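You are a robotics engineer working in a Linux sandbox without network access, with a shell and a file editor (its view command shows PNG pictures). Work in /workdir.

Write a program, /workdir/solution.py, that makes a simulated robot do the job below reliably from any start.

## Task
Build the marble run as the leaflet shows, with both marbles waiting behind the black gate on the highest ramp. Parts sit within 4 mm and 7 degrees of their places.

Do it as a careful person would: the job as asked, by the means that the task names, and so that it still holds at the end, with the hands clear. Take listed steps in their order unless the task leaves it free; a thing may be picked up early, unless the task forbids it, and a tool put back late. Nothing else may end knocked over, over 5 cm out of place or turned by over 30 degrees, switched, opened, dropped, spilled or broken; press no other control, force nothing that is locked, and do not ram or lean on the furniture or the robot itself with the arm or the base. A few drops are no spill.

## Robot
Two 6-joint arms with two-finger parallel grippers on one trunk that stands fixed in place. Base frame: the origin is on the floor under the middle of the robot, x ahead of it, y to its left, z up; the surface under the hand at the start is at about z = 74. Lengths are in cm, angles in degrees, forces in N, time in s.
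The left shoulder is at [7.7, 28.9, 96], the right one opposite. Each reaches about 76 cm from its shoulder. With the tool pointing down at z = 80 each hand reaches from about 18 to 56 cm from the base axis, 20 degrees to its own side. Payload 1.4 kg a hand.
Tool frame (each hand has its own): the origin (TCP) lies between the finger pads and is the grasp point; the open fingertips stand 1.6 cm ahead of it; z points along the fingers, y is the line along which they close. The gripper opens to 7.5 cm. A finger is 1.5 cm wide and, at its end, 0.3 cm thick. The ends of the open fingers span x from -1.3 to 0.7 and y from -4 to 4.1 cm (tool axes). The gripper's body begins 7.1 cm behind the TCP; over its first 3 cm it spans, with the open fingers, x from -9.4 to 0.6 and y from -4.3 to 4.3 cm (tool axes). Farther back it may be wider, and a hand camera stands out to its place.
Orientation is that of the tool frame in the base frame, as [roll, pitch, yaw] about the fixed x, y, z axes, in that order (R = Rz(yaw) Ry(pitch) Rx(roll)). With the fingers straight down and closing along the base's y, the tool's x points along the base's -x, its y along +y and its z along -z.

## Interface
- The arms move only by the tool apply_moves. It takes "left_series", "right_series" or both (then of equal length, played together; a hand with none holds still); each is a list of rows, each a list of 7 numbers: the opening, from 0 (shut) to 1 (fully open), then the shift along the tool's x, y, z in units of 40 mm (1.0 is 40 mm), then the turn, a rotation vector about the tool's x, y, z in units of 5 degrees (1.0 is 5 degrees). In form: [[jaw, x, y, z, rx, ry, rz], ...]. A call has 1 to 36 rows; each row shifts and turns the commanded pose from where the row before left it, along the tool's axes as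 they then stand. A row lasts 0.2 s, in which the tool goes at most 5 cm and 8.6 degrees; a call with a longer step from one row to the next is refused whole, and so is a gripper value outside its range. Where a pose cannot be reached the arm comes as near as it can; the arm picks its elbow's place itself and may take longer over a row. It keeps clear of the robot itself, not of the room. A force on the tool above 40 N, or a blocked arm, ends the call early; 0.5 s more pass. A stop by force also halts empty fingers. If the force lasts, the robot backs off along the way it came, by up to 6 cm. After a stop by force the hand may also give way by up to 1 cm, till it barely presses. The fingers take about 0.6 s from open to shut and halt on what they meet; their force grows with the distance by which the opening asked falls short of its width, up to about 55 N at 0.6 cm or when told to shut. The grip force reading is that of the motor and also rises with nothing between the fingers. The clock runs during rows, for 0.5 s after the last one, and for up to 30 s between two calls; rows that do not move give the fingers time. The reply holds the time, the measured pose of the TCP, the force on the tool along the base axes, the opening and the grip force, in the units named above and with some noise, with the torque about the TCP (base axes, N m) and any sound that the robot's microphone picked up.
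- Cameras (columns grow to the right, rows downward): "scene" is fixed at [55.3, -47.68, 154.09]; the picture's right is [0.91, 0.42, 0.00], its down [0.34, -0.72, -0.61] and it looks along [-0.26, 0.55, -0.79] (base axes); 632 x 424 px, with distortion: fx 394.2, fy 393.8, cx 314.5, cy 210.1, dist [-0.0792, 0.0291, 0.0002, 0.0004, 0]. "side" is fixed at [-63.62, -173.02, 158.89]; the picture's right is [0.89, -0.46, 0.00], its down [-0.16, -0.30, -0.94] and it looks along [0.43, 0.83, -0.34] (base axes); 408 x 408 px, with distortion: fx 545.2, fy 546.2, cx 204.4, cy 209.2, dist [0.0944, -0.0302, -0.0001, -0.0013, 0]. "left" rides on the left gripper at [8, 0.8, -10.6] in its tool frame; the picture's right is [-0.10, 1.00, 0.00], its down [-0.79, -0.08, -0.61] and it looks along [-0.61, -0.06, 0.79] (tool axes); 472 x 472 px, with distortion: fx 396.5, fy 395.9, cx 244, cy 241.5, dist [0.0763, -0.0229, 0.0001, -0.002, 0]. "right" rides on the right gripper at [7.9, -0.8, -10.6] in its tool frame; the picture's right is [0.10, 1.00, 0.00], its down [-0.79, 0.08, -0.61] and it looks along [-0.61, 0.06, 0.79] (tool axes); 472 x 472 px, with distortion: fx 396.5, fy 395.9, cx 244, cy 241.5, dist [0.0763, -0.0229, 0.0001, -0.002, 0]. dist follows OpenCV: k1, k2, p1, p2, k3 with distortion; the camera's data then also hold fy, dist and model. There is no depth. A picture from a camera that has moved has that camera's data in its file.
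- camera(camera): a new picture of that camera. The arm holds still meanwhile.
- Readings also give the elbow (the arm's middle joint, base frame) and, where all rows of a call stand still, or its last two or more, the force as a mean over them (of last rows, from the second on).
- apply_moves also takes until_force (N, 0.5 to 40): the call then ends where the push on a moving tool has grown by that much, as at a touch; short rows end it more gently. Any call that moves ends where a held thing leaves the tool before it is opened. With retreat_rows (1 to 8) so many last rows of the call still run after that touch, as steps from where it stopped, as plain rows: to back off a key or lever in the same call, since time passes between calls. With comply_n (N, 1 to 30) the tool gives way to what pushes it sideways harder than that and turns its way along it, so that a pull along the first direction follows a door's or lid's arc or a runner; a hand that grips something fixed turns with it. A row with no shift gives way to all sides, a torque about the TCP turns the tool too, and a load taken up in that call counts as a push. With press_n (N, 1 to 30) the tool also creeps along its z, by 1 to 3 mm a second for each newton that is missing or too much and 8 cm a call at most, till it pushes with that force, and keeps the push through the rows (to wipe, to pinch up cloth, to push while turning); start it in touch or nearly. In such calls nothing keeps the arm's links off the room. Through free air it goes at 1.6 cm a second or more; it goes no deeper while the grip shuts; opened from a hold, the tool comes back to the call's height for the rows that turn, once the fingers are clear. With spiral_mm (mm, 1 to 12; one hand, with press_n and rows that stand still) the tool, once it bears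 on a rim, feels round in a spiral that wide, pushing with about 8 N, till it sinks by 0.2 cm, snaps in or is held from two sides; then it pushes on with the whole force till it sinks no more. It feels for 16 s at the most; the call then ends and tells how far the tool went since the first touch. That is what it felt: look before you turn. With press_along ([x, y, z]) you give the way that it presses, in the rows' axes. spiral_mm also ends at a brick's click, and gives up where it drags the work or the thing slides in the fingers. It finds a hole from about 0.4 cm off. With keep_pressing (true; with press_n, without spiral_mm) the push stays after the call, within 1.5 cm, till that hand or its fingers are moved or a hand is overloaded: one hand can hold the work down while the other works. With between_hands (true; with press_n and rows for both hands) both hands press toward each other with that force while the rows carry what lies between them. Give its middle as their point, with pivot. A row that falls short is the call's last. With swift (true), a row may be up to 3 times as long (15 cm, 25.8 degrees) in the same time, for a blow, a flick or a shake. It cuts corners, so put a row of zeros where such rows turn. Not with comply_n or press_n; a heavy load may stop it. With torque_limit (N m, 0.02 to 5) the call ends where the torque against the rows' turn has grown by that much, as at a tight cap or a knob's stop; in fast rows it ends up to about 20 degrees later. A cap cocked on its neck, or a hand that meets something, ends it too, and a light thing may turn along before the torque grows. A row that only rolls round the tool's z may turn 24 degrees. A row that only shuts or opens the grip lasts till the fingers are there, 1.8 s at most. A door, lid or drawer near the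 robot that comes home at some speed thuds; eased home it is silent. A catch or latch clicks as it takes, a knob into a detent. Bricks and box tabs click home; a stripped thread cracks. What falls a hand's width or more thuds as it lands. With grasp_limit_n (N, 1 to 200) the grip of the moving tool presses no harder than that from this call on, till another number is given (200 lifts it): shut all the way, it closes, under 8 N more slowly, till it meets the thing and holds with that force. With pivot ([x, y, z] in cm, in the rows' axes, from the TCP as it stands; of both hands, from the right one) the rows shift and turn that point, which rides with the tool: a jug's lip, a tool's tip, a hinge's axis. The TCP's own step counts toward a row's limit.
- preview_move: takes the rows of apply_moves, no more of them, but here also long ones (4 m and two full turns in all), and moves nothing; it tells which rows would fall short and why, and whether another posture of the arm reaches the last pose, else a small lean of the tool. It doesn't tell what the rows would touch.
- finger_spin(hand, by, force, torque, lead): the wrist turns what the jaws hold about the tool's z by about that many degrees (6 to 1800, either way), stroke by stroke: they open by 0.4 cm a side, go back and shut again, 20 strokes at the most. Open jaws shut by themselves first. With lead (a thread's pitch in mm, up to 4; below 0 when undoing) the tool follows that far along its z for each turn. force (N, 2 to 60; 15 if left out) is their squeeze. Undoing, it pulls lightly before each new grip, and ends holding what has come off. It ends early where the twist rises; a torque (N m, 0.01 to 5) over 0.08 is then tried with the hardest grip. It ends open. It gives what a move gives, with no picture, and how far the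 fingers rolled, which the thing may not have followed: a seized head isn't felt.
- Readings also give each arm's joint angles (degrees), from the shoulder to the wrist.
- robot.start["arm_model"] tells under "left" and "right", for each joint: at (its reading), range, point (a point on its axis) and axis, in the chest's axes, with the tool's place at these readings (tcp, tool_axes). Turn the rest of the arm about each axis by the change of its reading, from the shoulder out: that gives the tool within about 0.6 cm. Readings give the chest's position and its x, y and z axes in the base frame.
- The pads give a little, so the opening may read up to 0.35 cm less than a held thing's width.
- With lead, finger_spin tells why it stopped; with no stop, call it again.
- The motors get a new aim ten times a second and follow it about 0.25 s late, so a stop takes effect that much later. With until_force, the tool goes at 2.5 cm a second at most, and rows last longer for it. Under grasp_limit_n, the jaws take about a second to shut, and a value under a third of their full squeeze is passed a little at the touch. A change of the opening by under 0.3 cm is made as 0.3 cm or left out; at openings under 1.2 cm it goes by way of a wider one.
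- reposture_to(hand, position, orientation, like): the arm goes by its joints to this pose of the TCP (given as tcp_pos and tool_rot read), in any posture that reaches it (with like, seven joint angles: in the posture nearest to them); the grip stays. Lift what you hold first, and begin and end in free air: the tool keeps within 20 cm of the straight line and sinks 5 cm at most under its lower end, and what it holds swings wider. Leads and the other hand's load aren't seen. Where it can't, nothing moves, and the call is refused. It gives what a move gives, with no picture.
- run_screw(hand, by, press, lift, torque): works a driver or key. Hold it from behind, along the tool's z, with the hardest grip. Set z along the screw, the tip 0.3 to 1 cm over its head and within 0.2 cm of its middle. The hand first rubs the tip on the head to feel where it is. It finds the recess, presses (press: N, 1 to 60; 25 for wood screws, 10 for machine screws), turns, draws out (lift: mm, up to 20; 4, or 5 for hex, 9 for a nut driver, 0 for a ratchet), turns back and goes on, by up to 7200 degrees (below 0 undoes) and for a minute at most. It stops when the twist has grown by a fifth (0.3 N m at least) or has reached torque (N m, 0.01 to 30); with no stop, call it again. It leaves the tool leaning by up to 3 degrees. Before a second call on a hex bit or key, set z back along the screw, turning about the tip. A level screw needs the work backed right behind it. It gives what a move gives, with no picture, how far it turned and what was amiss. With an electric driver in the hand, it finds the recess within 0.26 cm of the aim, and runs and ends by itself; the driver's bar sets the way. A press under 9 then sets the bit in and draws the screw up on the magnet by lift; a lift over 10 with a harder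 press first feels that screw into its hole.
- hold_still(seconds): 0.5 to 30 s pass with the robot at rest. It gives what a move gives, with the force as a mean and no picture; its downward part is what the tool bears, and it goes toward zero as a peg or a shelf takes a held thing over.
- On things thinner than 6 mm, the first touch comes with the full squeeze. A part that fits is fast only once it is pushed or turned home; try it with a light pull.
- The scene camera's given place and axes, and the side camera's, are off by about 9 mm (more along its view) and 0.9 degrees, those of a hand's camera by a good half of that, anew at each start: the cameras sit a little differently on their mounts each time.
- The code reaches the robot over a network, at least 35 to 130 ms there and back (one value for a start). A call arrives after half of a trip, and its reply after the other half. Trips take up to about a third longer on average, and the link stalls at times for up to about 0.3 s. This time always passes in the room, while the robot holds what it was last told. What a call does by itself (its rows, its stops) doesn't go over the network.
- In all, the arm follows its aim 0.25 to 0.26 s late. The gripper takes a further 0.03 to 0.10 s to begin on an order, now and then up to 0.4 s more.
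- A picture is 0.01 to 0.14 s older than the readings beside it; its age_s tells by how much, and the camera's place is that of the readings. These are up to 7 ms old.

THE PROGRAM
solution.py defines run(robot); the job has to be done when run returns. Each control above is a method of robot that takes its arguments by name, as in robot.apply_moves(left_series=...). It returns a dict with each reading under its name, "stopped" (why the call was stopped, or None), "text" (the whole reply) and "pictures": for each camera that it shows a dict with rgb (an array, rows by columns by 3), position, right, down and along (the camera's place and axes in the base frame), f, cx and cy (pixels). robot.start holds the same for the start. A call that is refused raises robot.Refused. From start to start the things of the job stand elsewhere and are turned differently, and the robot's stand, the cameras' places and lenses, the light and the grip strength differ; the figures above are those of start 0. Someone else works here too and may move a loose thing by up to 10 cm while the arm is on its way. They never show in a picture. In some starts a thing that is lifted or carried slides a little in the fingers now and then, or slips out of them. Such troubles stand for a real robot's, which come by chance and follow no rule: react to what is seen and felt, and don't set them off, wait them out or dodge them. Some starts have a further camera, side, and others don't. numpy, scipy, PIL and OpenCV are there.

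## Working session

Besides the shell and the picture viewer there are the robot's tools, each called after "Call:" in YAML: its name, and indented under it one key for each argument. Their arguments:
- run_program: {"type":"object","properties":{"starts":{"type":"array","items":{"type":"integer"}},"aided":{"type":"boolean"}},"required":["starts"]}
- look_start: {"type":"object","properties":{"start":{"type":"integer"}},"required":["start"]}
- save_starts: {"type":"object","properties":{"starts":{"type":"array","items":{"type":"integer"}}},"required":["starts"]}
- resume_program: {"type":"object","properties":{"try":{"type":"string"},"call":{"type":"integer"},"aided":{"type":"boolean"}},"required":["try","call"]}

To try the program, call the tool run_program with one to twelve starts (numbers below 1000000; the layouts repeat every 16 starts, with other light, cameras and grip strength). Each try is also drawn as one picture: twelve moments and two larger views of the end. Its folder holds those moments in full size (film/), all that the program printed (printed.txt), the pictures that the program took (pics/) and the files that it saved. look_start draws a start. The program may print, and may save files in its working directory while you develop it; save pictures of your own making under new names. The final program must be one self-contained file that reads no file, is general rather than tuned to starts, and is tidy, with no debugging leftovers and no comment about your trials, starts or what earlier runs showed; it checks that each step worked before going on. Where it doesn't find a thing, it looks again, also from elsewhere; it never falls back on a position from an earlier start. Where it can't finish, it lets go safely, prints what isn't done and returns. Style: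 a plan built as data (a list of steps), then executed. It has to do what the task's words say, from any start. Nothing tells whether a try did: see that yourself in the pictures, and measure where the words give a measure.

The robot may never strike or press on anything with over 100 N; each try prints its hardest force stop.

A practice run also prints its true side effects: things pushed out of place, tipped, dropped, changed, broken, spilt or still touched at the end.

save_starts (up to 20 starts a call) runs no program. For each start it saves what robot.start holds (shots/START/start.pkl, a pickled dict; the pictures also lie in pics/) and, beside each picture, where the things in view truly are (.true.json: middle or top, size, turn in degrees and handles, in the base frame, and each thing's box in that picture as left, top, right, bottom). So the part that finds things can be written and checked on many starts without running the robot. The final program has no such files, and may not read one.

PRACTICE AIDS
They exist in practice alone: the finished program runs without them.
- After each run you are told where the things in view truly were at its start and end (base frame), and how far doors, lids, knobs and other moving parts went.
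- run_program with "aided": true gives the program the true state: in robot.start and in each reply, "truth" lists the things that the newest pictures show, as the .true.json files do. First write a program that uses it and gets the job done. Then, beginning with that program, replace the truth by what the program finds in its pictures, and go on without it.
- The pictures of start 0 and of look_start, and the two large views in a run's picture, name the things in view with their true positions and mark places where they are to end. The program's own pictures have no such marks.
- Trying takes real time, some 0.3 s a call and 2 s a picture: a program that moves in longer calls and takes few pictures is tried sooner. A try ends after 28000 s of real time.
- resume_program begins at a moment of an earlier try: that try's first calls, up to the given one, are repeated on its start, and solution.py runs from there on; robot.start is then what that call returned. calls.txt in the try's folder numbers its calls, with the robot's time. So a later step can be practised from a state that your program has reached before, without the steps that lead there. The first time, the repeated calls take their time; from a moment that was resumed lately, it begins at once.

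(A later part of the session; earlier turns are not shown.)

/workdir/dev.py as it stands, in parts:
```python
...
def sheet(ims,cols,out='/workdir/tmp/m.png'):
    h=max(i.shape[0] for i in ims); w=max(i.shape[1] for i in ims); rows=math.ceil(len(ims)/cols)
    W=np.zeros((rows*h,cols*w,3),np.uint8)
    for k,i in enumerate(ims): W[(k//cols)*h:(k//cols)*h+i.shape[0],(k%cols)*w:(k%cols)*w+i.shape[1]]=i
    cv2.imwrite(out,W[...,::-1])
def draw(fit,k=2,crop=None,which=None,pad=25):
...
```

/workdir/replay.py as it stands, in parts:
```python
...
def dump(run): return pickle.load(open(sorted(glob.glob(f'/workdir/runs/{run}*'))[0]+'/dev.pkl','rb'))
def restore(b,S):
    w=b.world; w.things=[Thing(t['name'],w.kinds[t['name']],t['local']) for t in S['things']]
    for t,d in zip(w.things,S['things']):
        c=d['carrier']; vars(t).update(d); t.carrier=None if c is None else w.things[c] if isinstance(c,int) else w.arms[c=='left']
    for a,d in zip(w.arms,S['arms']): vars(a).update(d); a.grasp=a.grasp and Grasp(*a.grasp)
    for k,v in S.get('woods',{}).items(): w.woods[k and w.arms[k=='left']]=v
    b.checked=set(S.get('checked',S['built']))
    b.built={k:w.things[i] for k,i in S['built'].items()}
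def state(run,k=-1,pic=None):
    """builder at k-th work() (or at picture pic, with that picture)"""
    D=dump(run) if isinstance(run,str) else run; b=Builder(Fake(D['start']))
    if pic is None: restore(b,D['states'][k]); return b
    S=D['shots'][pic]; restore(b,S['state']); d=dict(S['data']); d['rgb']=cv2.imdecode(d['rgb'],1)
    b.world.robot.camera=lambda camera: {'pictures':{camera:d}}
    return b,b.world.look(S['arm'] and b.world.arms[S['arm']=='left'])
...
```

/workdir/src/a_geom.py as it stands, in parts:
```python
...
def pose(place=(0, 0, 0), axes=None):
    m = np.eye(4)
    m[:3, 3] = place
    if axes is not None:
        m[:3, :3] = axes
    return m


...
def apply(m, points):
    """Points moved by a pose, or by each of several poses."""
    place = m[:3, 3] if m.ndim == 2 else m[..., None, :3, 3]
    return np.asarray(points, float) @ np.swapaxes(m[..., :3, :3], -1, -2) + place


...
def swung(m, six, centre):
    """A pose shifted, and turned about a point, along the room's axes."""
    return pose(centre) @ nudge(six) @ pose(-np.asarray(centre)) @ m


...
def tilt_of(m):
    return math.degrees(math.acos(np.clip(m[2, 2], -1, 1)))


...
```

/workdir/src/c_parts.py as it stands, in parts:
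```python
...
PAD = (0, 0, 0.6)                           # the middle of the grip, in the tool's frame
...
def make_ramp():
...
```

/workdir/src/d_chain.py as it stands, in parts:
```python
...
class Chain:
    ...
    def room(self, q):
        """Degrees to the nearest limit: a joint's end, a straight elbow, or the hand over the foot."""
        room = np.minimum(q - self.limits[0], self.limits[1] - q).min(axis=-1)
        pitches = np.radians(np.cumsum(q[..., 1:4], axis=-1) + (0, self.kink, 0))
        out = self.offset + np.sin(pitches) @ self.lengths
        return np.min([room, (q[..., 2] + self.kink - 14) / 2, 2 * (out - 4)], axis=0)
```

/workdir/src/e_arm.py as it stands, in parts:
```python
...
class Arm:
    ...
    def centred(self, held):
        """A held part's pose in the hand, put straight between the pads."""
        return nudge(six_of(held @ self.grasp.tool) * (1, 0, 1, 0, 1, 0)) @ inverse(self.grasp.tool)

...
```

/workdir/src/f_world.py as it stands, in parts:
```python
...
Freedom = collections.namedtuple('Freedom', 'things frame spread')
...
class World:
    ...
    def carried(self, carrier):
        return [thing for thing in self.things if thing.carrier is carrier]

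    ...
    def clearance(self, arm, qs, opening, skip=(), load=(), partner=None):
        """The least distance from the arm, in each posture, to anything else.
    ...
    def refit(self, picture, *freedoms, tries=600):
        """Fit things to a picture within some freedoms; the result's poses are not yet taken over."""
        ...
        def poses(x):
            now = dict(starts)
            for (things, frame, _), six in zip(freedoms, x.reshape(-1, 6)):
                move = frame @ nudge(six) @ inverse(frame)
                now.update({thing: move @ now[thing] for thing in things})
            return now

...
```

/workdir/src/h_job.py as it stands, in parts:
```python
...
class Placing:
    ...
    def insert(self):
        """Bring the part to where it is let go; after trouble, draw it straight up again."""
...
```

View /workdir/tmp/m.png

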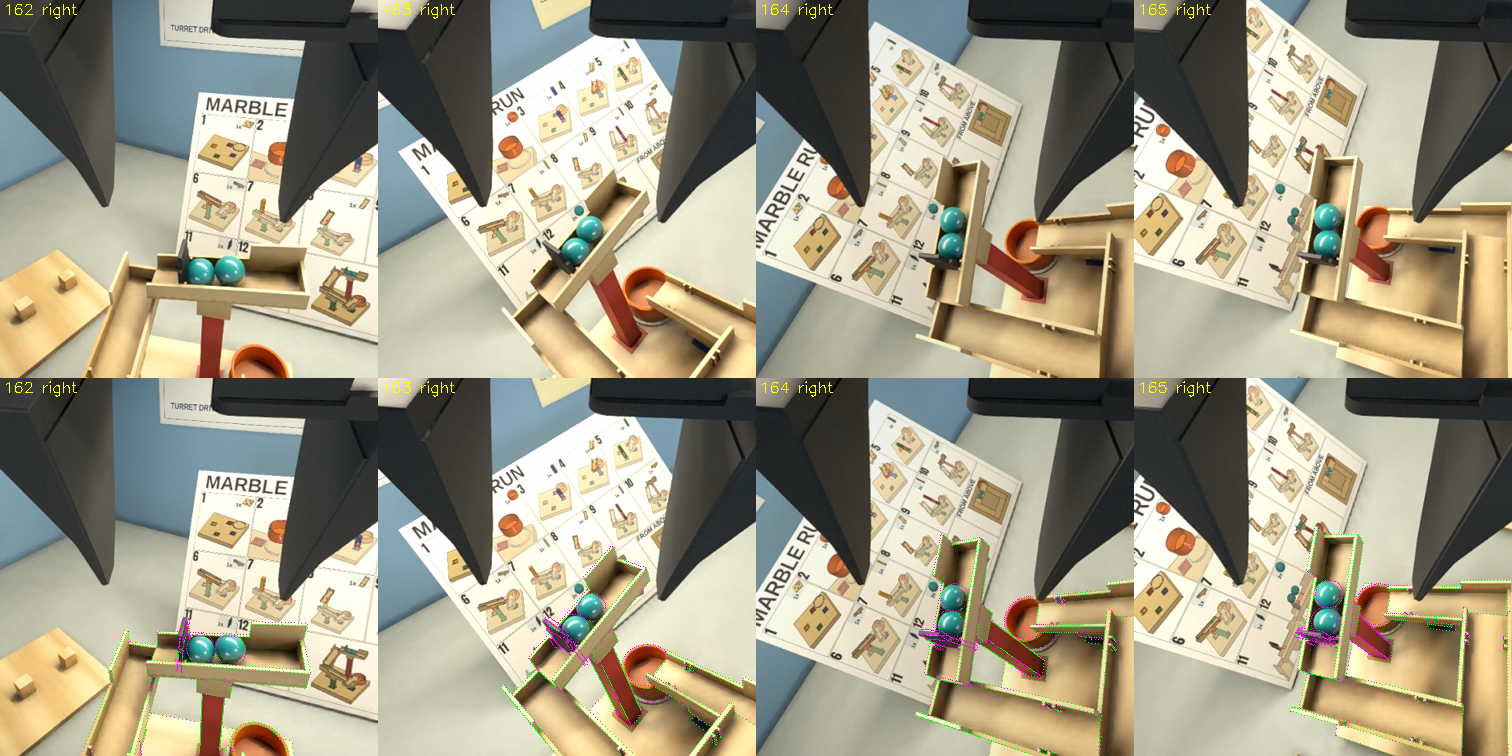

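```bash
cd /workdir && python3 view.py 026_start4 4 4 162:none@195,280,285,370 163:none@190,280,280,370 164:none@180,280,270,370 165:none@180,280,270,370 162:-2@195,280,285,370 163:-2@190,280,280,370 164:-2@180,280,270,370 165:-2@180,280,270,370; cat src/b_vision.py
```

```text
162; right
163; right
164; right
165; right
162; right; gate 0.29/82
163; right; gate 0.27/83
164; right; gate 0.34/82
165; right; gate 0.13/83
# ---------------------------------------------------------------- vision

WOOD = (1.23, 1.0, 0.68)            # the colour of the base in neutral light


def ramp_up(x, low, high):
    return np.clip((x - low) / (high - low), 0, 1)


def tint_of(rgb, name):
    """How surely (0 to 1) white-balanced pixels have the named colour."""
    total = rgb.sum(axis=-1) + 12
    r, g, b = np.moveaxis(rgb, -1, 0) / total
    if name == 'red':
        return ramp_up(r - g, 0.13, 0.22) * ramp_up(r - g - 4.5 * (g - b), -0.08, 0.06)
    if name == 'orange':
        return (ramp_up(r - g - (g - b), 0.03, 0.10)
                * ramp_up(r - g - 5.5 * (g - b), 0.06, -0.06))
    if name == 'yellow':
        return (ramp_up(g - b, 0.15, 0.22) * ramp_up((g - b) - (r - g), 0.02, 0.10)
                * ramp_up(r - g, -0.04, 0.0))
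    if name == 'green':
        return ramp_up(g - r, 0.05, 0.12) * ramp_up(g - b - 0.3 * (g - r), -0.01, 0.04)
    if name == 'teal':
        return (ramp_up(np.minimum(g, b) - r, 0.08, 0.16)
                * ramp_up(np.abs(g - b) - 0.4 * (g - r), 0.04, -0.01))
    if name == 'blue':
        return ramp_up(b - g, 0.07, 0.13) * ramp_up(b - g - 0.9 * (g - r), -0.03, 0.03)
    if name == 'wood':
        return ramp_up(r - b, 0.05, 0.10) * ramp_up((g - b) - (r - g), -0.10, -0.04)
    if name == 'white':
        return ramp_up(r - b, 0.14, 0.07) * ramp_up(total, 150, 260)
    return ramp_up(total, 300, 200) * ramp_up(np.abs(r - b), 0.2, 0.1)        # black


class Picture:
    """A camera picture; eye is the camera's pose (right, down, along) in the room."""

    def __init__(self, data, wood=WOOD):
        rgb = np.asarray(data['rgb'], np.float32)
        self.size = np.array(rgb.shape[1::-1])
        self.raw = cv2.GaussianBlur(rgb, (0, 0), 0.6)
        self.balance(wood)
        self.focal = np.array([data['f'], data.get('fy', data['f'])])
        self.centre = np.array([data['cx'], data['cy']])
        self.dist = np.asarray(data.get('dist', np.zeros(5)), float)
        axes = Rotation.from_matrix(np.c_[data['right'], data['down'], data['along']])
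        self.eye = pose(data['position'], axes.as_matrix())
        self.arm = None
        self.hiders = []                    # shapes of the robot itself, with their poses
        self.mask = np.zeros(rgb.shape[:2], np.float32)         # 1 on the camera's own fingers

    def balance(self, wood):
        """Take out the colour cast of a camera that shows the base in the given colour."""
        self.rgb, self.sweeps = self.raw * np.float32(np.divide(WOOD, wood)), {}

    def pixels(self, points):
        """Pixels of points given in the camera's frame."""
        xy = points[..., :2] / np.maximum(points[..., 2:], 0.5)
        x, y = xy[..., 0], xy[..., 1]
        k1, k2, p1, p2, _ = self.dist
        r2 = np.minimum(x * x + y * y, 1.3)
        grow = 1 + r2 * (k1 + k2 * r2)
        bent = np.stack([x * grow + 2 * p1 * x * y + p2 * (r2 + 2 * x * x),
                         y * grow + 2 * p2 * x * y + p1 * (r2 + 2 * y * y)], axis=-1)
        return bent * self.focal + self.centre

    def project(self, points):
        return self.pixels(apply(inverse(self.eye), points))

    def shows(self, points):
        ahead = apply(inverse(self.eye), points)
        return self.inside(self.pixels(ahead)) & (ahead[..., 2] > 2)

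    def blank(self, solids, place):
        """Mask the camera's own hand, with a few pixels to spare."""
        for solid in solids:
            dots = [np.linspace(a, b, 4) for a, b in itertools.combinations(solid.corners, 2)]
            pixels = self.project(apply(place, np.concatenate(dots)))
            cv2.fillConvexPoly(self.mask, cv2.convexHull(np.rint(pixels).astype(np.int32)), 1)
        self.mask = cv2.dilate(self.mask, np.ones((9, 9)))

    def masks(self, points):
        """Which points, given in the camera's frame, lie behind the masked hand."""
        return (self.sample(self.pixels(points), self.mask) > 0.5) & (points[:, 2] > 16)

    def straightened(self, shrink):
        """The picture and its mask made smaller and free of distortion, and their camera matrix."""
        (fx, fy), (cx, cy) = self.focal, self.centre
        matrix = np.array([[fx, 0, cx], [0, fy, cy], [0, 0, 1]])
        small = np.diag([1 / shrink, 1 / shrink, 1]) @ matrix
        size = tuple(int(n / shrink) for n in self.size)
        grid = cv2.initUndistortRectifyMap(matrix, self.dist, None, small, size, cv2.CV_32FC1)
        soft = cv2.GaussianBlur(self.rgb, (0, 0), 0.45 * shrink) if shrink > 1.2 else self.rgb
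        return (cv2.remap(soft, *grid, cv2.INTER_LINEAR, borderMode=cv2.BORDER_REPLICATE),
                cv2.remap(self.mask, *grid, cv2.INTER_LINEAR), small)

    def inside(self, pixels, border=2):
        return ((pixels >= border) & (pixels <= self.size - 1 - border)).all(axis=-1)

    def sample(self, pixels, image=None):
        grid = np.asarray(pixels, np.float32)
        rows = grid.reshape(len(grid), -1, 2)
        values = cv2.remap(self.rgb if image is None else image, rows, None, cv2.INTER_LINEAR,
                           borderMode=cv2.BORDER_REPLICATE)
        return values.reshape(grid.shape[:-1] + values.shape[2:])


class Shape:
    """A body made of solids, with sample points along its edges.

    Each sample has a place, a tangent, the normals of the two faces that meet there, a
    kind and the body's colour there. A faint edge shows only where it is part of the outline.
    """
    OUTER, INNER, FAINT = range(3)

    def __init__(self, solids=(), tint='', step=0.25, rounding=0.0):
        self.solids, self.step, self.rounding = [], step, rounding
        self.rows, self.kinds, self.tints = np.zeros((0, 4, 3)), np.zeros(0, int), np.zeros(0, 'U8')
        self.add(solids, tint)

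    def add_samples(self, rows, kind, tint):
        rows = np.asarray(rows, float).reshape(-1, 4, 3)
        self.rows = np.concatenate([self.rows, rows])
        self.kinds = np.r_[self.kinds, np.full(len(rows), kind)]
        self.tints = np.r_[self.tints, np.full(len(rows), tint, 'U8')]

    def along(self, a, b):
        a, b = a + self.rounding * unit(b - a), b + self.rounding * unit(a - b)
        count = max(1, round(np.linalg.norm(b - a) / self.step))
        return a + np.outer((np.arange(count) + 0.5) / count, b - a)

    def add(self, solids, tint):
        self.solids += solids
        quadrants = np.array([(-1, -1), (1, -1), (-1, 1), (1, 1)])
        for solid in solids:
            for a, b, n1, n2 in solid.edges():
                points = self.along(a, b)
                probes = points[:, None] + 0.02 * quadrants @ [n1, n2]
                filled = np.any([s.distance(probes) < 0 for s in self.solids], axis=0)
                for point, fill in zip(points, filled):
                    if fill.sum() == 1:
                        self.add_samples([point, unit(b - a), n1, n2], self.OUTER, tint)
                    elif fill.sum() == 3:
                        s1, s2 = quadrants[fill.argmin()]
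                        self.add_samples([point, unit(b - a), s1 * n1, s2 * n2], self.INNER, tint)

    def add_circle(self, radius, z, up, out, kind, tint, at=(0, 0)):
        """The round edge between a face that looks up or down and one that looks out or in."""
        for point in circle(radius, z, round(2 * np.pi * radius / self.step), at):
            away = unit(point - (*at, z))
            self.add_samples([point, np.cross(EZ, away), up * EZ, out * away], kind, tint)

    def add_square(self, half, z, up, out, kind, tint, at=(0, 0)):
        for away in (EX, EY, -EX, -EY):
            middle, side = (*at, z) + half * away, np.cross(EZ, away)
            for point in self.along(middle - 0.95 * half * side, middle + 0.95 * half * side):
                self.add_samples([point, side, up * EZ, out * away], kind, tint)

    def samples(self, eye):
        return self.rows, self.kinds, self.tints

    def hides(self, eye, points):
        hidden = np.zeros(len(points), bool)
        rays = unit(points - eye)
        for solid in self.solids:
            to = solid.middle - eye
            near = np.flatnonzero(to @ to - (rays @ to) ** 2 < solid.radius ** 2)
            if len(near):
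                hidden[near] |= solid.blocks(eye, points[near])
        return hidden


class Round(Shape):
    """A ball, or a drum of some height about the z axis: its outline goes with the viewpoint."""

    def __init__(self, radius, height, tint, step):
        super().__init__(step=step)
        self.radius, self.height, self.tint = radius, height, tint
        if height:
            rings = [circle(radius, z) for z in (0, height)]
        else:
            rings = [circle(radius * math.cos(a), radius * math.sin(a), 8)
                     for a in np.radians([-70, -25, 25, 70])]
        self.solids = [Solid(np.concatenate(rings))]

    def samples(self, eye):
        toward = eye * (1, 1, 0) if self.height else eye
        near = min(self.radius / max(np.linalg.norm(toward), 1e-6), 1)
        ahead = unit(toward)
        side = unit(np.cross(ahead, EZ + 1e-6))
        if self.height:
            heights = self.along(0 * EZ, self.height * EZ)
            sides = np.repeat([side, -side], len(heights), axis=0)
            middles = np.tile(heights, (2, 1))
        else:
            ring = circle(1, 0, round(2 * np.pi * self.radius / self.step))
            sides, middles = ring[:, :2] @ [side, np.cross(ahead, side)], 0
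        out = near * ahead + math.sqrt(1 - near ** 2) * sides
        rows = np.stack([middles + self.radius * out, np.cross(ahead, sides), out, out], axis=1)
        return (np.concatenate([self.rows, rows]), np.r_[self.kinds, [self.OUTER] * len(rows)],
                np.r_[self.tints, [self.tint] * len(rows)])


def tint_fit(name, rim, within, beyond):
    """How well the colours on the two sides of an edge suit a body of that colour."""
    outer = within * (1 - {'wood': 0, 'black': 0.4}.get(name, 0.8) * beyond)
    return 0.08 + 0.92 * np.where(rim, outer, np.minimum(within, beyond))


class Outline:
    """The edges of a shape that a picture shows when the shape has a given pose to its camera."""

    def __init__(self, picture, shape, seen, hiders=(), whole_view=False):
        self.picture = picture
        eye = inverse(seen)[:3, 3]
        rows, kinds, tints = shape.samples(eye)
        point, tangent, n1, n2 = np.moveaxis(rows, 1, 0)
        ahead, ray = apply(seen, point), unit(point - eye)
        self.whole = ~shape.hides(eye, point + 0.03 * (n1 + n2))
        self.whole &= (kinds != Shape.FAINT) | (dot(ray, n1) * dot(ray, n2) < 0)
        keep = (picture.inside(picture.pixels(ahead)) & ~picture.masks(ahead)) | whole_view
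        keep &= self.whole & (ahead[:, 2] > 2) & (np.abs(dot(ray, tangent)) < 0.98)
        for other, other_seen in hiders:
            to_other = inverse(other_seen) @ seen
            keep[keep] = ~other.hides(apply(to_other, eye),
                                      apply(to_other, (point + 0.08 * (n1 + n2))[keep]))
        point, tangent, n1, n2 = np.moveaxis(rows[keep], 1, 0)
        ray, self.kinds, self.tints = ray[keep], kinds[keep], tints[keep]
        across = unit(np.cross(ray, tangent))
        across *= np.sign(dot(across, n1 + n2) + 1e-9)[:, None]
        self.rim = (np.maximum(dot(ray, n1), dot(ray, n2)) > -0.02) & (self.kinds != Shape.INNER)
        rounding = shape.rounding * (self.kinds == Shape.OUTER) * (dot(n1, n2) < 0.5)
        bulge = np.where(self.rim[:, None], across, unit(n1 + n2))
        self.points = point + rounding[:, None] * (bulge - n1 - n2)
        self.pixels, along, out = (picture.pixels(apply(seen, self.points + 0.01 * way))
                                   for way in (0, tangent, across))
        normal = unit(along - self.pixels)[:, ::-1] * (1, -1)
        self.normals = normal * np.sign(dot(normal, out - self.pixels) + 1e-12)[:, None]
        # Of two faces that both show, the one that looks more upward is the brighter.
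        up = (picture.eye @ seen)[2, :3]
        side = np.sign(dot(n1 - n2, across)) * np.where(self.kinds == Shape.INNER, -1, 1)
        lift = (n1 - n2) @ up
        self.plain = np.isin(self.tints, ('', 'wood', 'white'))
        self.brighter = np.where(self.plain & ~self.rim & (np.abs(lift) > 0.6), side * np.sign(lift), 0)
        self.brighter[self.rim & (self.tints == 'white')] = -1
        self.brighter[self.rim & (self.tints == 'black')] = 1
        self.weights = np.where(self.kinds == Shape.INNER, 0.4, 1.0)
        self.weights[~self.rim & (self.tints == 'black')] = 0.15
        self.filled = 1.0           # how well a body of one colour has that all round its outline

    def __len__(self):
        return len(self.points)

    def search(self, reach):
        """Find the steps in the picture up to reach pixels to either side of each sample."""
        def shifted(values, by):
            first = values.shape[1] // 2 - reach + by
            return values[:, first:first + 2 * reach + 1]

        steps = np.arange(-reach - 7, reach + 8)
        line = self.pixels[:, None] + steps[:, None] * self.normals[:, None]
        run = 1.5 * self.normals[:, None, ::-1] * (1, -1)
        left, middle, right = (self.picture.sample(line + k * run) for k in (-1, 0, 1))
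        colour = (left + middle + right) / 3
        slope = (colour[:, 2:] - colour[:, :-2]) / 2
        size = np.sqrt((slope ** 2).mean(axis=2))
        askew = np.sqrt((shifted((right - left) / 3, 0) ** 2).mean(axis=2))
        before, here, after = (shifted(size, by) for by in (-1, 0, 1))
        peak = (here > before) & (here >= after)
        self.offsets = steps[7:-7] + peak * (after - before) / (4 * here - 2 * (before + after) + 1e-6)
        floor = 1.2 + 0.016 * shifted(colour, 0).mean(axis=2)
        strength = peak * here ** 2 / (here ** 2 + floor ** 2 + 4 * askew ** 2)
        strength *= self.picture.inside(shifted(line, 0), 1)
        rising = np.sign(shifted(slope, 0).sum(axis=2))
        strength *= np.where(rising * self.brighter[:, None] < 0, 0.3, 1)
        for name in set(self.tints) - {''}:
            mine = self.tints == name
            tint, rim = tint_of(colour[mine], name), self.rim[mine, None]
            shaded = 0.8 * ramp_up(colour[mine].sum(axis=2), 90, 50) * ~self.plain[mine, None]
            own = np.maximum(tint, shaded)
            within = np.max([shifted(own, -k) for k in ((2, 4, 7) if name == 'teal' else (2, 4))], axis=0)
            beyond = np.where(rim, np.minimum(shifted(tint, 2), shifted(tint, 4)), shifted(own, 3))
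            strength[mine] *= tint_fit(name, rim, within, beyond)
            if not self.plain.any() and rim.any():
                sides = np.rint(np.arctan2(*self.normals[self.rim].T) * 2 / np.pi).astype(int) % 4
                share = 1 / np.maximum(np.bincount(sides), 10)[sides]
                self.filled = ramp_up(np.average(within[self.rim, reach], weights=share), 0.4, 0.75)
        self.strength = strength

    def shifts(self, seen):
        """How far each sample has moved across its edge, in pixels, at another pose."""
        moved = self.picture.pixels(apply(seen, self.points)) - self.pixels
        return dot(moved, self.normals)


class Fit:
    """Poses of shapes fitted to the edges in pictures.

    views is a list of (picture, shape, hiders); seen(x) gives, for parameters x, each shape's
    pose in its camera's frame. The parameters start at zero and have the given spread.
    """

    def __init__(self, views, seen, spread, tries=1500):
        self.views, self.seen = views, seen
        self.spread = np.asarray(spread, float)
        self.x = np.zeros(len(self.spread))
        self.match, self.count, self.share, self.score = 0.0, 0, 0.0, 0.0
        self.cover = np.diag(self.spread ** 2)
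        if self.trace(None):
            if tries:
                self.x = self.explore(tries)
            for reach in (5, 3):
                if self.trace(reach):
                    self.x = self.x + self.settle(np.zeros(len(self.x)), (1.5, 1.0, 0.8, 0.8, 0.8))
            if self.trace(3):
                self.judge()

    def trace(self, reach):
        now = self.seen(self.x)
        self.outlines = [Outline(picture, shape, seen, hiders)
                         for (picture, shape, hiders), seen in zip(self.views, now)]
        if sum(map(len, self.outlines)) < 8:
            return False
        columns = []
        for step in np.diag(self.spread * 1e-3):
            moved = self.seen(self.x + step)
            columns.append(np.concatenate([o.shifts(m) for o, m in zip(self.outlines, moved)]))
        self.slopes = np.array(columns).T * 1e3              # pixels for each spread
        if reach is None:
            usual = np.percentile(np.linalg.norm(self.slopes, axis=1), 85)
            reach = int(np.clip(2.5 * usual, 4, 45))
        shown = [o for o in self.outlines if len(o)]
        for outline in shown:
            outline.search(reach)
        self.reach = reach
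        self.offsets, self.strength, self.weights = (
            np.concatenate([getattr(o, name) for o in shown])
            for name in ('offsets', 'strength', 'weights'))
        return True

    def nearness(self, z, width):
        miss = self.offsets - (self.slopes @ z)[:, None]
        return self.strength * np.exp(-0.5 * (miss / width) ** 2)

    def settle(self, z, widths):
        """Least squares toward the nearest strong edges; z is in units of the spread."""
        start = self.x / self.spread
        for width in widths:
            near = self.nearness(z, width) ** 2
            total = near.sum(axis=1) + 1e-9
            aim = (near * self.offsets).sum(axis=1) / total
            weight = self.weights * total / (total + 0.1) / (2 * width ** 2)
            self.firmness = (self.slopes.T * weight) @ self.slopes + np.eye(len(z))
            z = np.linalg.solve(self.firmness, self.slopes.T @ (weight * aim) - start)
        return z * self.spread

    def explore(self, tries):
        """The best of many random poses within the spread, each narrowed down."""
        random = np.random.default_rng(0)
        some = random.permutation(len(self.slopes))[:260]
        slopes, strength = self.slopes[some], self.strength[some] * self.weights[some, None]
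        rows = np.arange(len(some))
        crowd = random.normal(size=(tries, len(self.x)))
        crowd[0] = 0
        widths = [w for w in (5.0, 3.0, 1.8, 1.1) if w <= max(self.reach / 5, 1.1)]
        for width in widths:
            bell = np.exp(-0.5 * (np.arange(-12, 13) / width) ** 2) - 1
            field = ndimage.grey_dilation(strength, structure=bell[None], mode='constant')
            field = np.pad(np.maximum(field, 0), ((0, 0), (1, 1)))
            field[:, 1:-1] -= 0.7 * field[:, 1:-1].mean(axis=1, keepdims=True)
            firm = slopes.T @ slopes / len(some) / width ** 2 + 3 * np.eye(len(self.x))
            scatter = np.linalg.cholesky(np.linalg.inv(firm)).T * 0.5
            for _ in range(2):
                index = np.clip(np.rint(crowd @ slopes.T) + self.reach + 1, 0, field.shape[1] - 1)
                score = field[rows, index.astype(int)].mean(axis=1) - 0.003 * (crowd ** 2).sum(axis=1)
                best = self.distinct(crowd[np.argsort(-score)[:200]], slopes, width, 24)
                crowd = np.repeat(best, tries // 40, axis=0)
                crowd = np.r_[best, crowd + random.normal(size=crowd.shape) @ scatter]
        ends = [self.settle(z, (2.0, 1.5, 1.0, 1.0)) / self.spread for z in best[:10]]
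        scores = [np.average(self.nearness(z, 0.9).max(axis=1), weights=self.weights)
                  - 0.003 * z @ z for z in ends]
        return ends[int(np.argmax(scores))] * self.spread

    @staticmethod
    def distinct(crowd, slopes, width, count):
        shifts = crowd @ slopes[:60].T
        free, chosen = np.ones(len(crowd), bool), []
        while free.any() and len(chosen) < count:
            chosen.append(free.argmax())
            free &= ((shifts - shifts[chosen[-1]]) ** 2).mean(axis=1) > (0.7 * width) ** 2
        return crowd[chosen]

    def judge(self):
        near = self.nearness(np.zeros(len(self.x)), 1.0).max(axis=1)
        near *= np.concatenate([np.full(len(o), o.filled) for o in self.outlines])
        self.match, self.count = np.average(near, weights=self.weights), len(near)
        self.score = float(self.weights @ (near - 0.25))
        self.share = self.count / max(1, sum(o.whole.sum() for o in self.outlines))
        ends = np.cumsum([len(o) for o in self.outlines])
        self.hits = np.split(near, ends[:-1])
        self.settle(np.zeros(len(self.x)), (0.8,))
        self.cover = np.linalg.inv(self.firmness) * np.outer(self.spread, self.spread)


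class Sweep:
    """A search through one picture for shapes that rest somewhere on a level surface."""

    def __init__(self, picture, shrink):
        self.picture = picture
        self.image, self.mask, self.matrix = picture.straightened(shrink)
        self.slope = [cv2.Sobel(self.image, -1, *axis, scale=1 / 8) for axis in ((1, 0), (0, 1))]
        self.floor = 1.5 + 0.025 * self.image.mean(axis=2)
        self.maps, self.tints = {}, {}

    def answer(self, way, tint, rim, brighter):
        """A map of how well each pixel suits an edge whose normal points one of 16 ways."""
        key = way, tint, rim, brighter
        if key not in self.maps:
            c, s = math.cos(way * np.pi / 8), math.sin(way * np.pi / 8)
            across, askew = c * self.slope[0] + s * self.slope[1], c * self.slope[1] - s * self.slope[0]
            power, stray = (cv2.transform(v * v, np.full((1, 3), 1 / 3)) for v in (across, askew))
            strength = power / (power + self.floor ** 2 + 6 * stray)
            if brighter:
                strength *= np.where(across[..., 1] * brighter < 0, np.float32(0.2), np.float32(1))
            if tint:
                if tint not in self.tints:
                    self.tints[tint] = tint_of(self.image, tint).astype(np.float32)
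                within, beyond = (cv2.warpAffine(self.tints[tint], np.float32([[1, 0, k * c], [0, 1, k * s]]),
                                                 strength.shape[::-1]) for k in (1.2, -2))
                strength *= tint_fit(tint, rim, within, beyond)
            strength = cv2.GaussianBlur(cv2.dilate(strength, np.ones((3, 3))), (0, 0), 0.7)
            self.maps[key] = np.where(self.mask > 0.3, np.float32(0.1),
                                      strength - 0.5 * cv2.blur(strength, (15, 15)))
        return self.maps[key]

    def scores(self, shape, placed, step, cells):
        """How well the shape suits the picture on a grid of places round the given pose."""
        to_camera = inverse(self.picture.eye)
        outline = Outline(self.picture, shape, to_camera @ placed, whole_view=True)
        some = np.unique(np.linspace(0, len(outline) - 1, min(len(outline), 70)).astype(int))
        corner = pose((-step * (cells // 2), -step * (cells // 2), 0)) @ placed
        starts = apply(to_camera @ corner, outline.points[some]) @ self.matrix.T
        grid = self.matrix @ to_camera[:3, :3] * step
        ways = np.rint(np.arctan2(*outline.normals[some].T[::-1]) * 8 / np.pi).astype(int) % 16
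        total = np.zeros((cells, cells), np.float32)
        for i, start, way in zip(some, starts, ways):
            grid[:, 2] = start
            answer = self.answer(way, outline.tints[i], outline.rim[i], outline.brighter[i])
            total += outline.weights[i] * cv2.warpPerspective(
                answer, grid, (cells, cells), flags=cv2.INTER_NEAREST | cv2.WARP_INVERSE_MAP)
        return total / max(outline.weights[some].sum(), 6)

    def best(self, shape, lying, yaws, area, step, count):
        """The likeliest poses with their scores. area is (x0, x1, y0, y1)."""
        x0, x1, y0, y1 = area
        middle = np.array([(x0 + x1) / 2, (y0 + y1) / 2, lying[2, 3]])
        width = 0.4 * np.linalg.norm(middle - self.picture.eye[:3, 3])
        width = min(width, max(x1 - x0, y1 - y0))
        cells = 2 * math.ceil(width / step / 2) + 1
        found = []
        for x, y in itertools.product(*(low + width * (np.arange(math.ceil((high - low) / width)) + 0.5)
                                        for low, high in ((x0, x1), (y0, y1)))):
            corners = np.array([x, y, middle[2]]) + circle(width * 0.6, 0, 8)
            if not self.picture.shows(corners).any():
                continue
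            stack = np.array([self.scores(shape, flat(x, y, 0, yaw) @ lying, step, cells) for yaw in yaws])
            size = (min(len(yaws), 5), 5, 5)
            peaks = np.argwhere(stack == ndimage.maximum_filter(stack, size, mode=('wrap', 'nearest', 'nearest')))
            for k, j, i in peaks[np.argsort(-stack[tuple(peaks.T)])[:count]]:
                at = np.array([x, y]) + step * (np.array([i, j]) - cells // 2)
                if at[0] <= x1 and at[1] <= y1:
                    found.append((stack[k, j, i], flat(*at, 0, yaws[k]) @ lying))
        return sorted(found, key=lambda item: -item[0])[:count]
```

View /workdir/tmp/m.png

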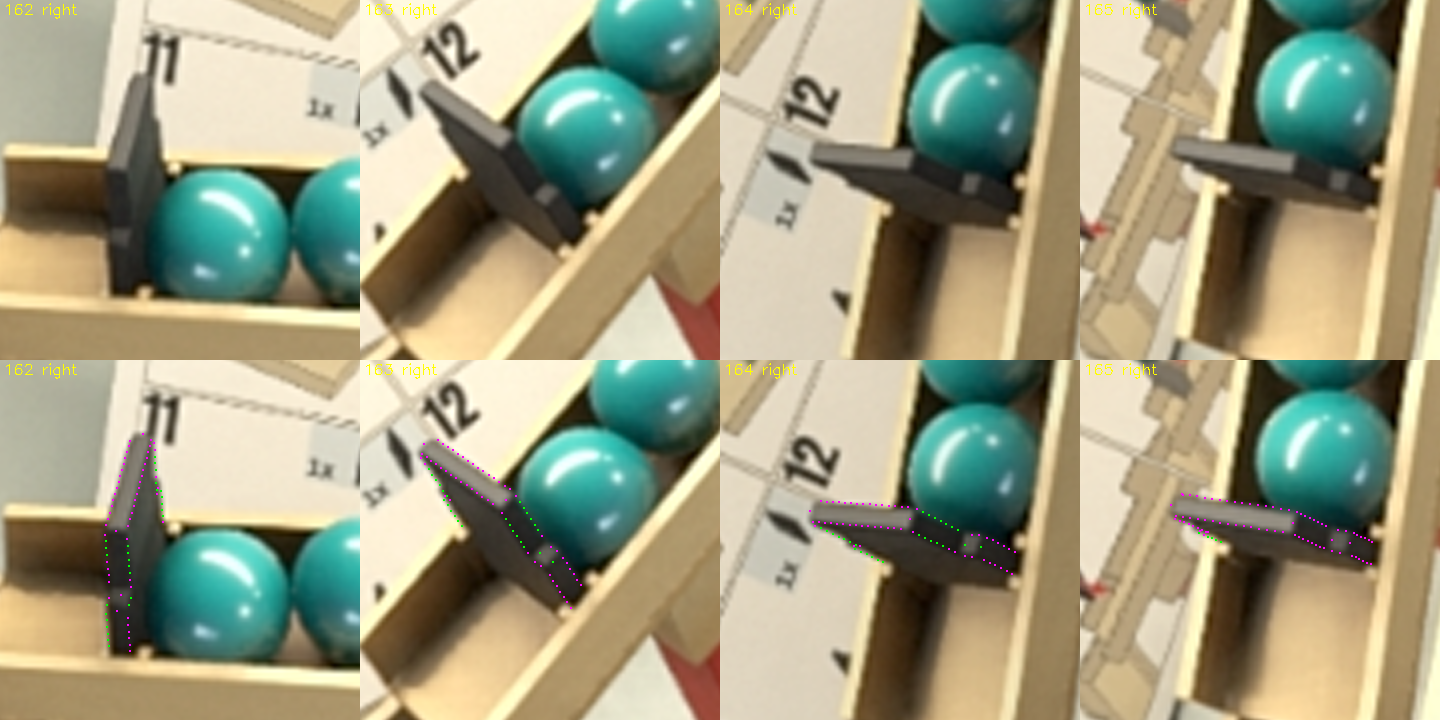

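```bash
cd /workdir && ./lg 026_start6 "WORK ramp on the yellow" | cut -c1-260 | head -50; python3 view.py 026_start6 4 0.8 83 84 85 86 87 88 89 90
```

```text
[242c 81p 55s] WORK ramp on the yellow post
[242c 81p 55s] route ramp [48.5 21.34 78.47] ['take left 1.5 [1.9 . 3.5] [-.3 . -.9]', 'put left 1.9 [1.9 . 3.5] [-.3 . -.9]']
[243c 81p 55s] resync right
[247c 82p 56s] loose ramp [48.55 21.68 78.45] .80/387 [-.07 -.05 .16 -.36 .15 -.32]
[249c 83p 56s] loose ramp [48.57 21.58 78.48] .78/382 [-.06 -.06 .16 -.44 -.13 -.38]
[251c 83p 56s] grip left 0 3.72
[253c 84p 56s] held by left .70/329 [.03 -.01 -.04 -.11 .07 -.52]
[253c 84p 56s] WORK ramp on the yellow post
[253c 84p 57s] route ramp [48.58 21.54 83.01] ['put left 2.2 [1.8 -. 3.7] [-.3 . -.9]']
[254c 84p 57s] STOP apply_moves stopped in row 6 (left hand): the held thing left the tool; the commanded pose is now the measured one t: 527.6 | left_tcp_pos: [50.62, 18.75, 88.87] | left_tool_rot: [
[254c 84p 57s] resync left
[255c 84p 57s] TROUBLE the left arm was stopped: stopped in row 6 (left hand): the held thing left the tool; the commanded pose is now the measured one
[256c 84p 57s] grip left 0 .0
[256c 84p 57s] forget ramp [49.98 21.09 88.27]
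[256c 84p 57s] WORK ramp on the yellow post
[258c 85p 96s] route ramp [55.1 21.34 78.37] ['take left .8 [-4.6 . 4.5] [. . -1.]', 'pass right 3.8 [. -.6 .8] [. .9 .5]', 'pass left 3.9 [-1.2 . 3.9] [-.5 . -.9]', 'put left 1.4 [-1.2 . 3.9] [-.5 . 
[260c 86p 96s] loose ramp [55.02 21.47 78.25] .88/183 [.05 -.26 .11 -.71 .03 -2.08]
[262c 87p 96s] loose ramp [54.98 21.43 78.31] .87/186 [.04 -.28 .15 -1.02 .13 -2.12]
[264c 87p 96s] grip left 0 3.74
[266c 88p 96s] held by left .73/180 [-.63 .02 2.38 -.71 -3.01 .]
[266c 88p 96s] WORK ramp on the yellow post
[266c 88p 101s] route ramp [55.22 22.18 80.15] ['pass right 3.6 [. -.6 .8] [. .9 .5]', 'pass left 3.9 [-1.2 . 3.9] [-.5 . -.9]', 'put left 1.4 [-1.2 . 3.9] [-.5 . -.9]']
[270c 89p 102s] held by left .57/180 [.01 -.01 .02 -.5 -.78 -.02]
[272c 90p 102s] held by right .72/390 [1.18 -1.15 .04 -3.6 -1.52 2.3]
[275c 91p 102s] held by right .64/368 [-.01 .02 .04 -3.57 -1.06 -.44]
[278c 91p 102s] grip right 0 2.83
[279c 91p 102s] grip left 7.1 7.12
[280c 91p 102s] TROUBLE no free way for the left arm
[281c 91p 102s] grip right 0 2.83
[281c 91p 102s] WORK ramp on the yellow post
[281c 91p 103s] route ramp [27.14 -6.74 102.87] ['pass left 3.9 [-1.2 . 3.9] [-.5 . -.9]', 'put left 1.4 [-1.2 . 3.9] [-.5 . -.9]']
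[281c 91p 103s] TROUBLE no free way for the left arm
[282c 91p 103s] grip right 0 2.83
[282c 91p 103s] WORK ramp on the yellow post
[282c 91p 103s] route ramp [27.14 -6.73 102.88] ['pass left 3.9 [-1.2 . 3.9] [-.5 . -.9]', 'put left 1.4 [-1.2 . 3.9] [-.5 . -.9]']
[282c 91p 103s] TROUBLE no free way for the left arm
[283c 91p 103s] grip right 0 2.83
[283c 91p 103s] WORK ramp on the yellow post
[283c 91p 104s] route ramp [27.14 -6.72 102.88] ['pass left 3.9 [-1.2 . 3.9] [-.5 . -.9]', 'put left 1.4 [-1.2 . 3.9] [-.5 . -.9]']
[283c 91p 104s] TROUBLE no free way for the left arm
[284c 91p 104s] grip right 0 2.83
[284c 91p 104s] WORK ramp on the yellow post
[284c 91p 105s] route ramp [27.12 -6.71 102.9] ['pass left 3.9 [-1.2 . 3.9] [-.5 . -.9]', 'put left 1.4 [-1.2 . 3.9] [-.5 . -.9]']
[284c 91p 105s] TROUBLE no free way for the left arm
[285c 91p 105s] grip right 0 2.83
[285c 91p 105s] WORK ramp on the yellow post
[285c 91p 105s] route ramp [27.12 -6.71 102.9] ['pass left 3.9 [-1.2 . 3.9] [-.5 . -.9]', 'put left 1.4 [-1.2 . 3.9] [-.5 . -.9]']
[285c 91p 105s] TROUBLE no free way for the left arm
[286c 91p 105s] grip right 0 2.83
[286c 91p 105s] WORK ramp on the yellow post
83; left; ramp +ramp+ramp 0.74/703; ramp 0.78/382
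84; left; ramp 0.70/329
85; left; ramp 0.59/448; ramp 0.81/365
86; left; ramp +ramp+ramp 0.78/285; ramp 0.88/183
87; left; ramp +ramp+ramp 0.79/285; ramp 0.87/186
88; left; ramp 0.73/180
89; left; ramp 0.58/179
90; right; ramp 0.10/379; ramp 0.72/390
```

View /workdir/tmp/m.png

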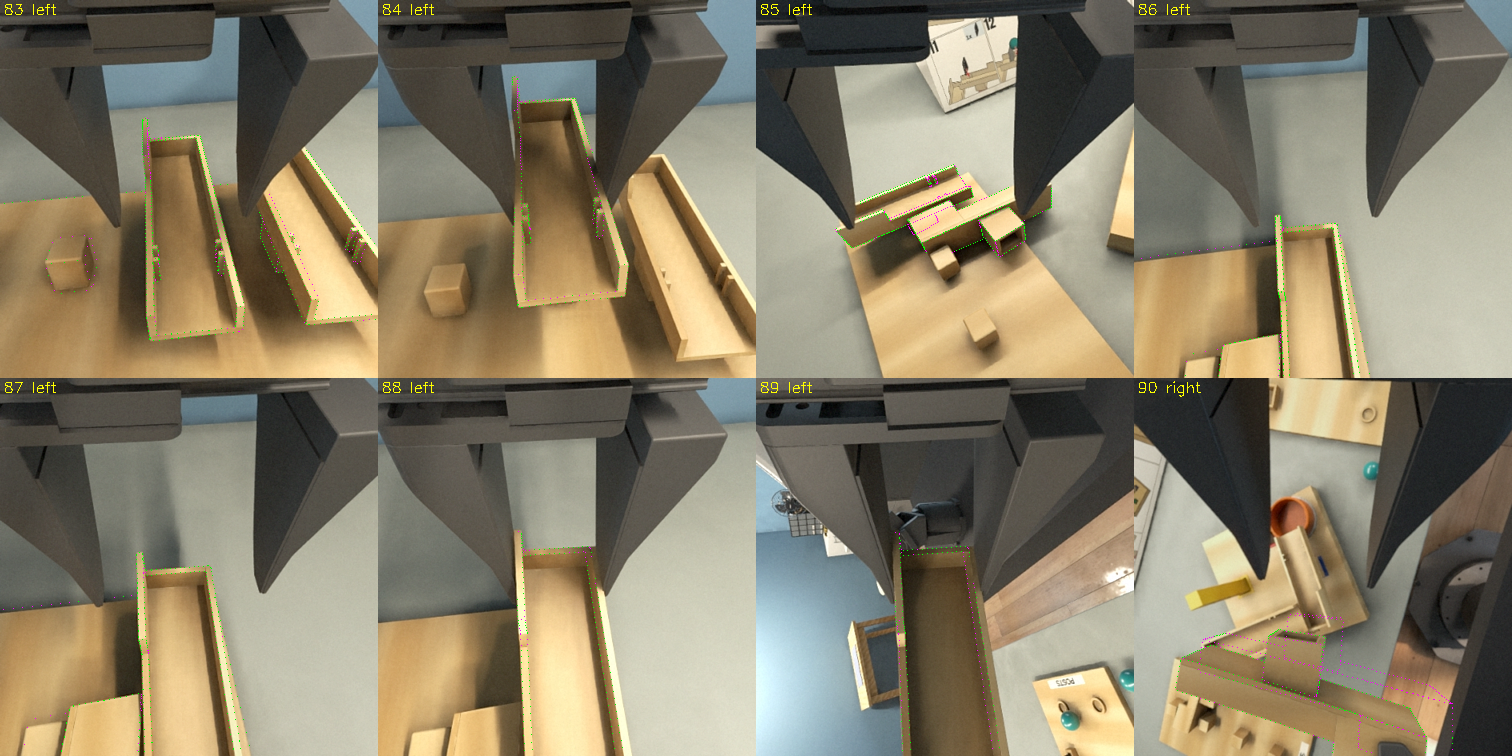

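```bash
cd /workdir && cat replay.py resume.py; cat > tmp/r1.py <<'E'
import sys; sys.path.insert(0,'/workdir')
from replay import *
D=dump('026_start6')
for n in (87,88,89,90):
    S=D['shots'][n]; print(n,[(t['centre'],t['yaw'],t['tilt']) for t in S['truth'] if t['name']=='wooden ramp' and t['centre'][0]>53 or t['centre'][2]>95],[apply(f['poses'][0],make_ramp().middle) for f in S['fits'] if f['names']==['ramp']][-4:],['%.2f'%f['match'] for f in S['fits']])
b=restore(D,next(s for s in D['states'] if s['call']==281)); w=b.world; arm=w.arms[1]
print(arm.q,arm.opening,b.parks[arm],w.arms[0].q)
path=np.linspace(arm.q,b.parks[arm],12)
print(w.clearance(arm,path,arm.opening,(),(),w.arms[0].q)); print(w.clearance(arm,path,arm.opening)); print(arm.chain.room(path))
E
python3 tmp/r1.py
```

```text
from dev import *
load('a_geom','b_vision','c_parts','d_chain','e_arm','f_world','g_plan','h_job')
class Fake:
    class Refused(Exception): pass
    def __init__(s,start): s.start=start
    def reposture_to(s,**k): raise s.Refused
def dump(run): return pickle.load(open(sorted(glob.glob(f'/workdir/runs/{run}*'))[0]+'/dev.pkl','rb'))
def restore(b,S):
    w=b.world; w.things=[Thing(t['name'],w.kinds[t['name']],t['local']) for t in S['things']]
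    for t,d in zip(w.things,S['things']):
        c=d['carrier']; vars(t).update(d); t.carrier=None if c is None else w.things[c] if isinstance(c,int) else w.arms[c=='left']
    for a,d in zip(w.arms,S['arms']): vars(a).update(d); a.grasp=a.grasp and Grasp(*a.grasp)
    for k,v in S.get('woods',{}).items(): w.woods[k and w.arms[k=='left']]=v
    b.checked=set(S.get('checked',S['built']))
    b.built={k:w.things[i] for k,i in S['built'].items()}
def state(run,k=-1,pic=None):
    """builder at k-th work() (or at picture pic, with that picture)"""
    D=dump(run) if isinstance(run,str) else run; b=Builder(Fake(D['start']))
    if pic is None: restore(b,D['states'][k]); return b
    S=D['shots'][pic]; restore(b,S['state']); d=dict(S['data']); d['rgb']=cv2.imdecode(d['rgb'],1)
    b.world.robot.camera=lambda camera: {'pictures':{camera:d}}
    return b,b.world.look(S['arm'] and b.world.arms[S['arm']=='left'])
def nearest(w,arm,q,opening,load=(),skip=()):
    """what is closest, for one posture"""
    balls,(dots,radii)=arm.balls(q[None]),hand_dots(opening); dots=apply(arm.tool(q[None]),np.r_[dots,np.reshape(load,(-1,3))]); radii=np.r_[radii,np.zeros(len(load))]; out=[]
    for t in w.things:
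        if t.carrier is not arm and t not in skip:
            o=[x for x in w.things if x is not t]; out+=[(round(w.distances(dots,radii,o)[0],1),t.name+' hand'),(round(w.distances(balls,BALL_RADII,o)[0],1),t.name+' arm')]
    out.append((round(float((dots[0,:,2]-radii).min()-TABLE),1),'table'))
    out.append((round(min((s.distance(np.r_[dots[0],balls[0]])-np.r_[radii,BALL_RADII]-.5).min() for s in STAND),1),'stand'))
    return [(float(a),b) for a,b in sorted(out)[:3]], round(float(w.clearance(arm,q[None],opening,skip,load,w.other(arm).q)[0]),1)
_init = Builder.__init__
def _resumed(b, robot):
    st, S = RESUME; robot.start = st; keep = Arm.resync; Arm.resync = lambda a: None
    _init(b, robot); Arm.resync = keep; DEV['calls'], DEV['pics'] = S['call'], S['pic']; DEV['start'] = st
    w = b.world; w.things = [Thing(t['name'], w.kinds[t['name']], t['local']) for t in S['things']]
    for t, d in zip(w.things, S['things']):
        c = d['carrier']; vars(t).update(d); t.carrier = None if c is None else w.things[c] if isinstance(c, int) else w.arms[c == 'left']
    for a, d in zip(w.arms, S['arms']): vars(a).update(d); a.grasp = a.grasp and Grasp(*a.grasp)
    b.checked = set(S.get('checked', S['built']))
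    for k, v in S.get('woods', {}).items(): w.woods[k and w.arms[k == 'left']] = v
    b.built = {k: w.things[i] for k, i in S['built'].items()}; DEV['builder'] = b; DEV['world'] = w
Builder.__init__ = _resumed
Builder.survey = lambda b: None
87 [([55.6, 21.4, 78.4], -92.0, 0)] [array([54.98, 21.43, 78.31])] ['0.79', '0.87']
88 [([55.8, 21.1, 81.2], -91.0, 8)] [array([55.2 , 21.48, 82.73]), array([55.27, 21.89, 81.35]), array([55.22, 22.18, 80.15])] ['0.03', '0.62', '0.73']
89 [([27.7, -6.7, 102.8], 6.0, 79)] [array([ 26.33,  -8.01, 102.35]), array([ 26.32,  -8.08, 102.32]), array([ 26.33,  -8.08, 102.32])] ['0.56', '0.57', '0.58']
90 [([27.7, -6.7, 102.9], 6.0, 79)] [array([ 26.32,  -8.08, 102.32]), array([ 27.17,  -6.78, 102.71]), array([ 27.14,  -6.71, 102.73])] ['0.10', '0.36', '0.72']Traceback (most recent call last):
  File "/workdir/tmp/r1.py", line 6, in <module>
    b=restore(D,next(s for s in D['states'] if s['call']==281)); w=b.world; arm=w.arms[1]
  File "/workdir/replay.py", line 9, in restore
    w=b.world; w.things=[Thing(t['name'],w.kinds[t['name']],t['local']) for t in S['things']]
      ^^^^^^^
AttributeError: 'dict' object has no attribute 'world'
```

```bash
cd /workdir && cat > tmp/r1.py <<'E'
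import sys; sys.path.insert(0,'/workdir')
from replay import *
D=dump('026_start6')
b,p=state(D,pic=88); w=b.world; arm=w.arms[1]; t=w.carried(arm)[0]; before=t.local; ims=[]
for dz,sw in ((0,0),(1,8),(1,-8),(0.5,8),(1.5,8),(2.2,3)):
    t.local=pose((0,0,dz))@swung(arm.centred(before),(0,0,0,0,sw,0),PAD)
    f=w.refit(p,Freedom([t],arm.pose@pose(PAD),(0.3,0.04,0.3,0.4,3,0.5))); print(dz,sw,f.match,f.count,f.x,apply(f.poses[t],t.kind.middle),tilt_of(f.poses[t]))
    ims+=draw(f,2,True)
sheet(ims,6)
b=state(D,k=next(i for i,s in enumerate(D['states']) if s['call']==281)); w=b.world; arm=w.arms[1]
print(arm.q,arm.opening,b.parks[arm],w.arms[0].q)
path=np.linspace(arm.q,b.parks[arm],12)
print(w.clearance(arm,path,arm.opening,(),(),w.arms[0].q)); print(w.clearance(arm,path,arm.opening)); print(arm.chain.room(path))
E
python3 tmp/r1.py
```

```text
0 0 0.6037056957550341 169 [-0.46 -0.06  1.1  -0.98 -3.91 -0.08] [55.28 22.01 81.36] 4.6587620862524926
1 8 0.7464935807096597 162 [  0.4   -0.08   0.38  -0.77 -10.36   0.1 ] [55.26 21.31 81.2 ] 3.102321589001339
1 -8 0.7717534700157783 163 [ 0.26 -0.08  0.27 -1.16  3.83 -0.25] [55.26 21.24 81.17] 4.941277785258513
0.5 8 0.7576820138877653 162 [  0.35  -0.07   0.84  -0.97 -10.89   0.03] [55.26 21.28 81.2 ] 3.650903601386153
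1.5 8 0.7336531388906853 180 [ -0.36  -0.     0.91  -0.7  -10.61   0.08] [55.22 22.19 80.17] 3.35185275414664
2.2 3 0.733606202537601 180 [-0.41 -0.01  0.2  -0.69 -5.84  0.04] [55.22 22.19 80.15] 3.572606429247892
[  65.65  -43.6   163.79  -17.6    82.27 -107.2 ] 7.1 [-42. -38.  87.  75.  90.   0.] [ 17.83 -17.83 125.32  47.62  53.98 105.09]
[-0.85  0.67  2.53  4.69  5.33  4.53  4.18  4.27  4.8   5.74  4.85  4.57]
[-0.85  0.67  2.53  4.69  5.33  4.53  4.18  4.27  4.8   5.74  4.85  4.57]
[10.8  18.19 24.83 25.05 24.61 23.53 21.82 19.49 16.6  13.16  9.24  4.87]
```

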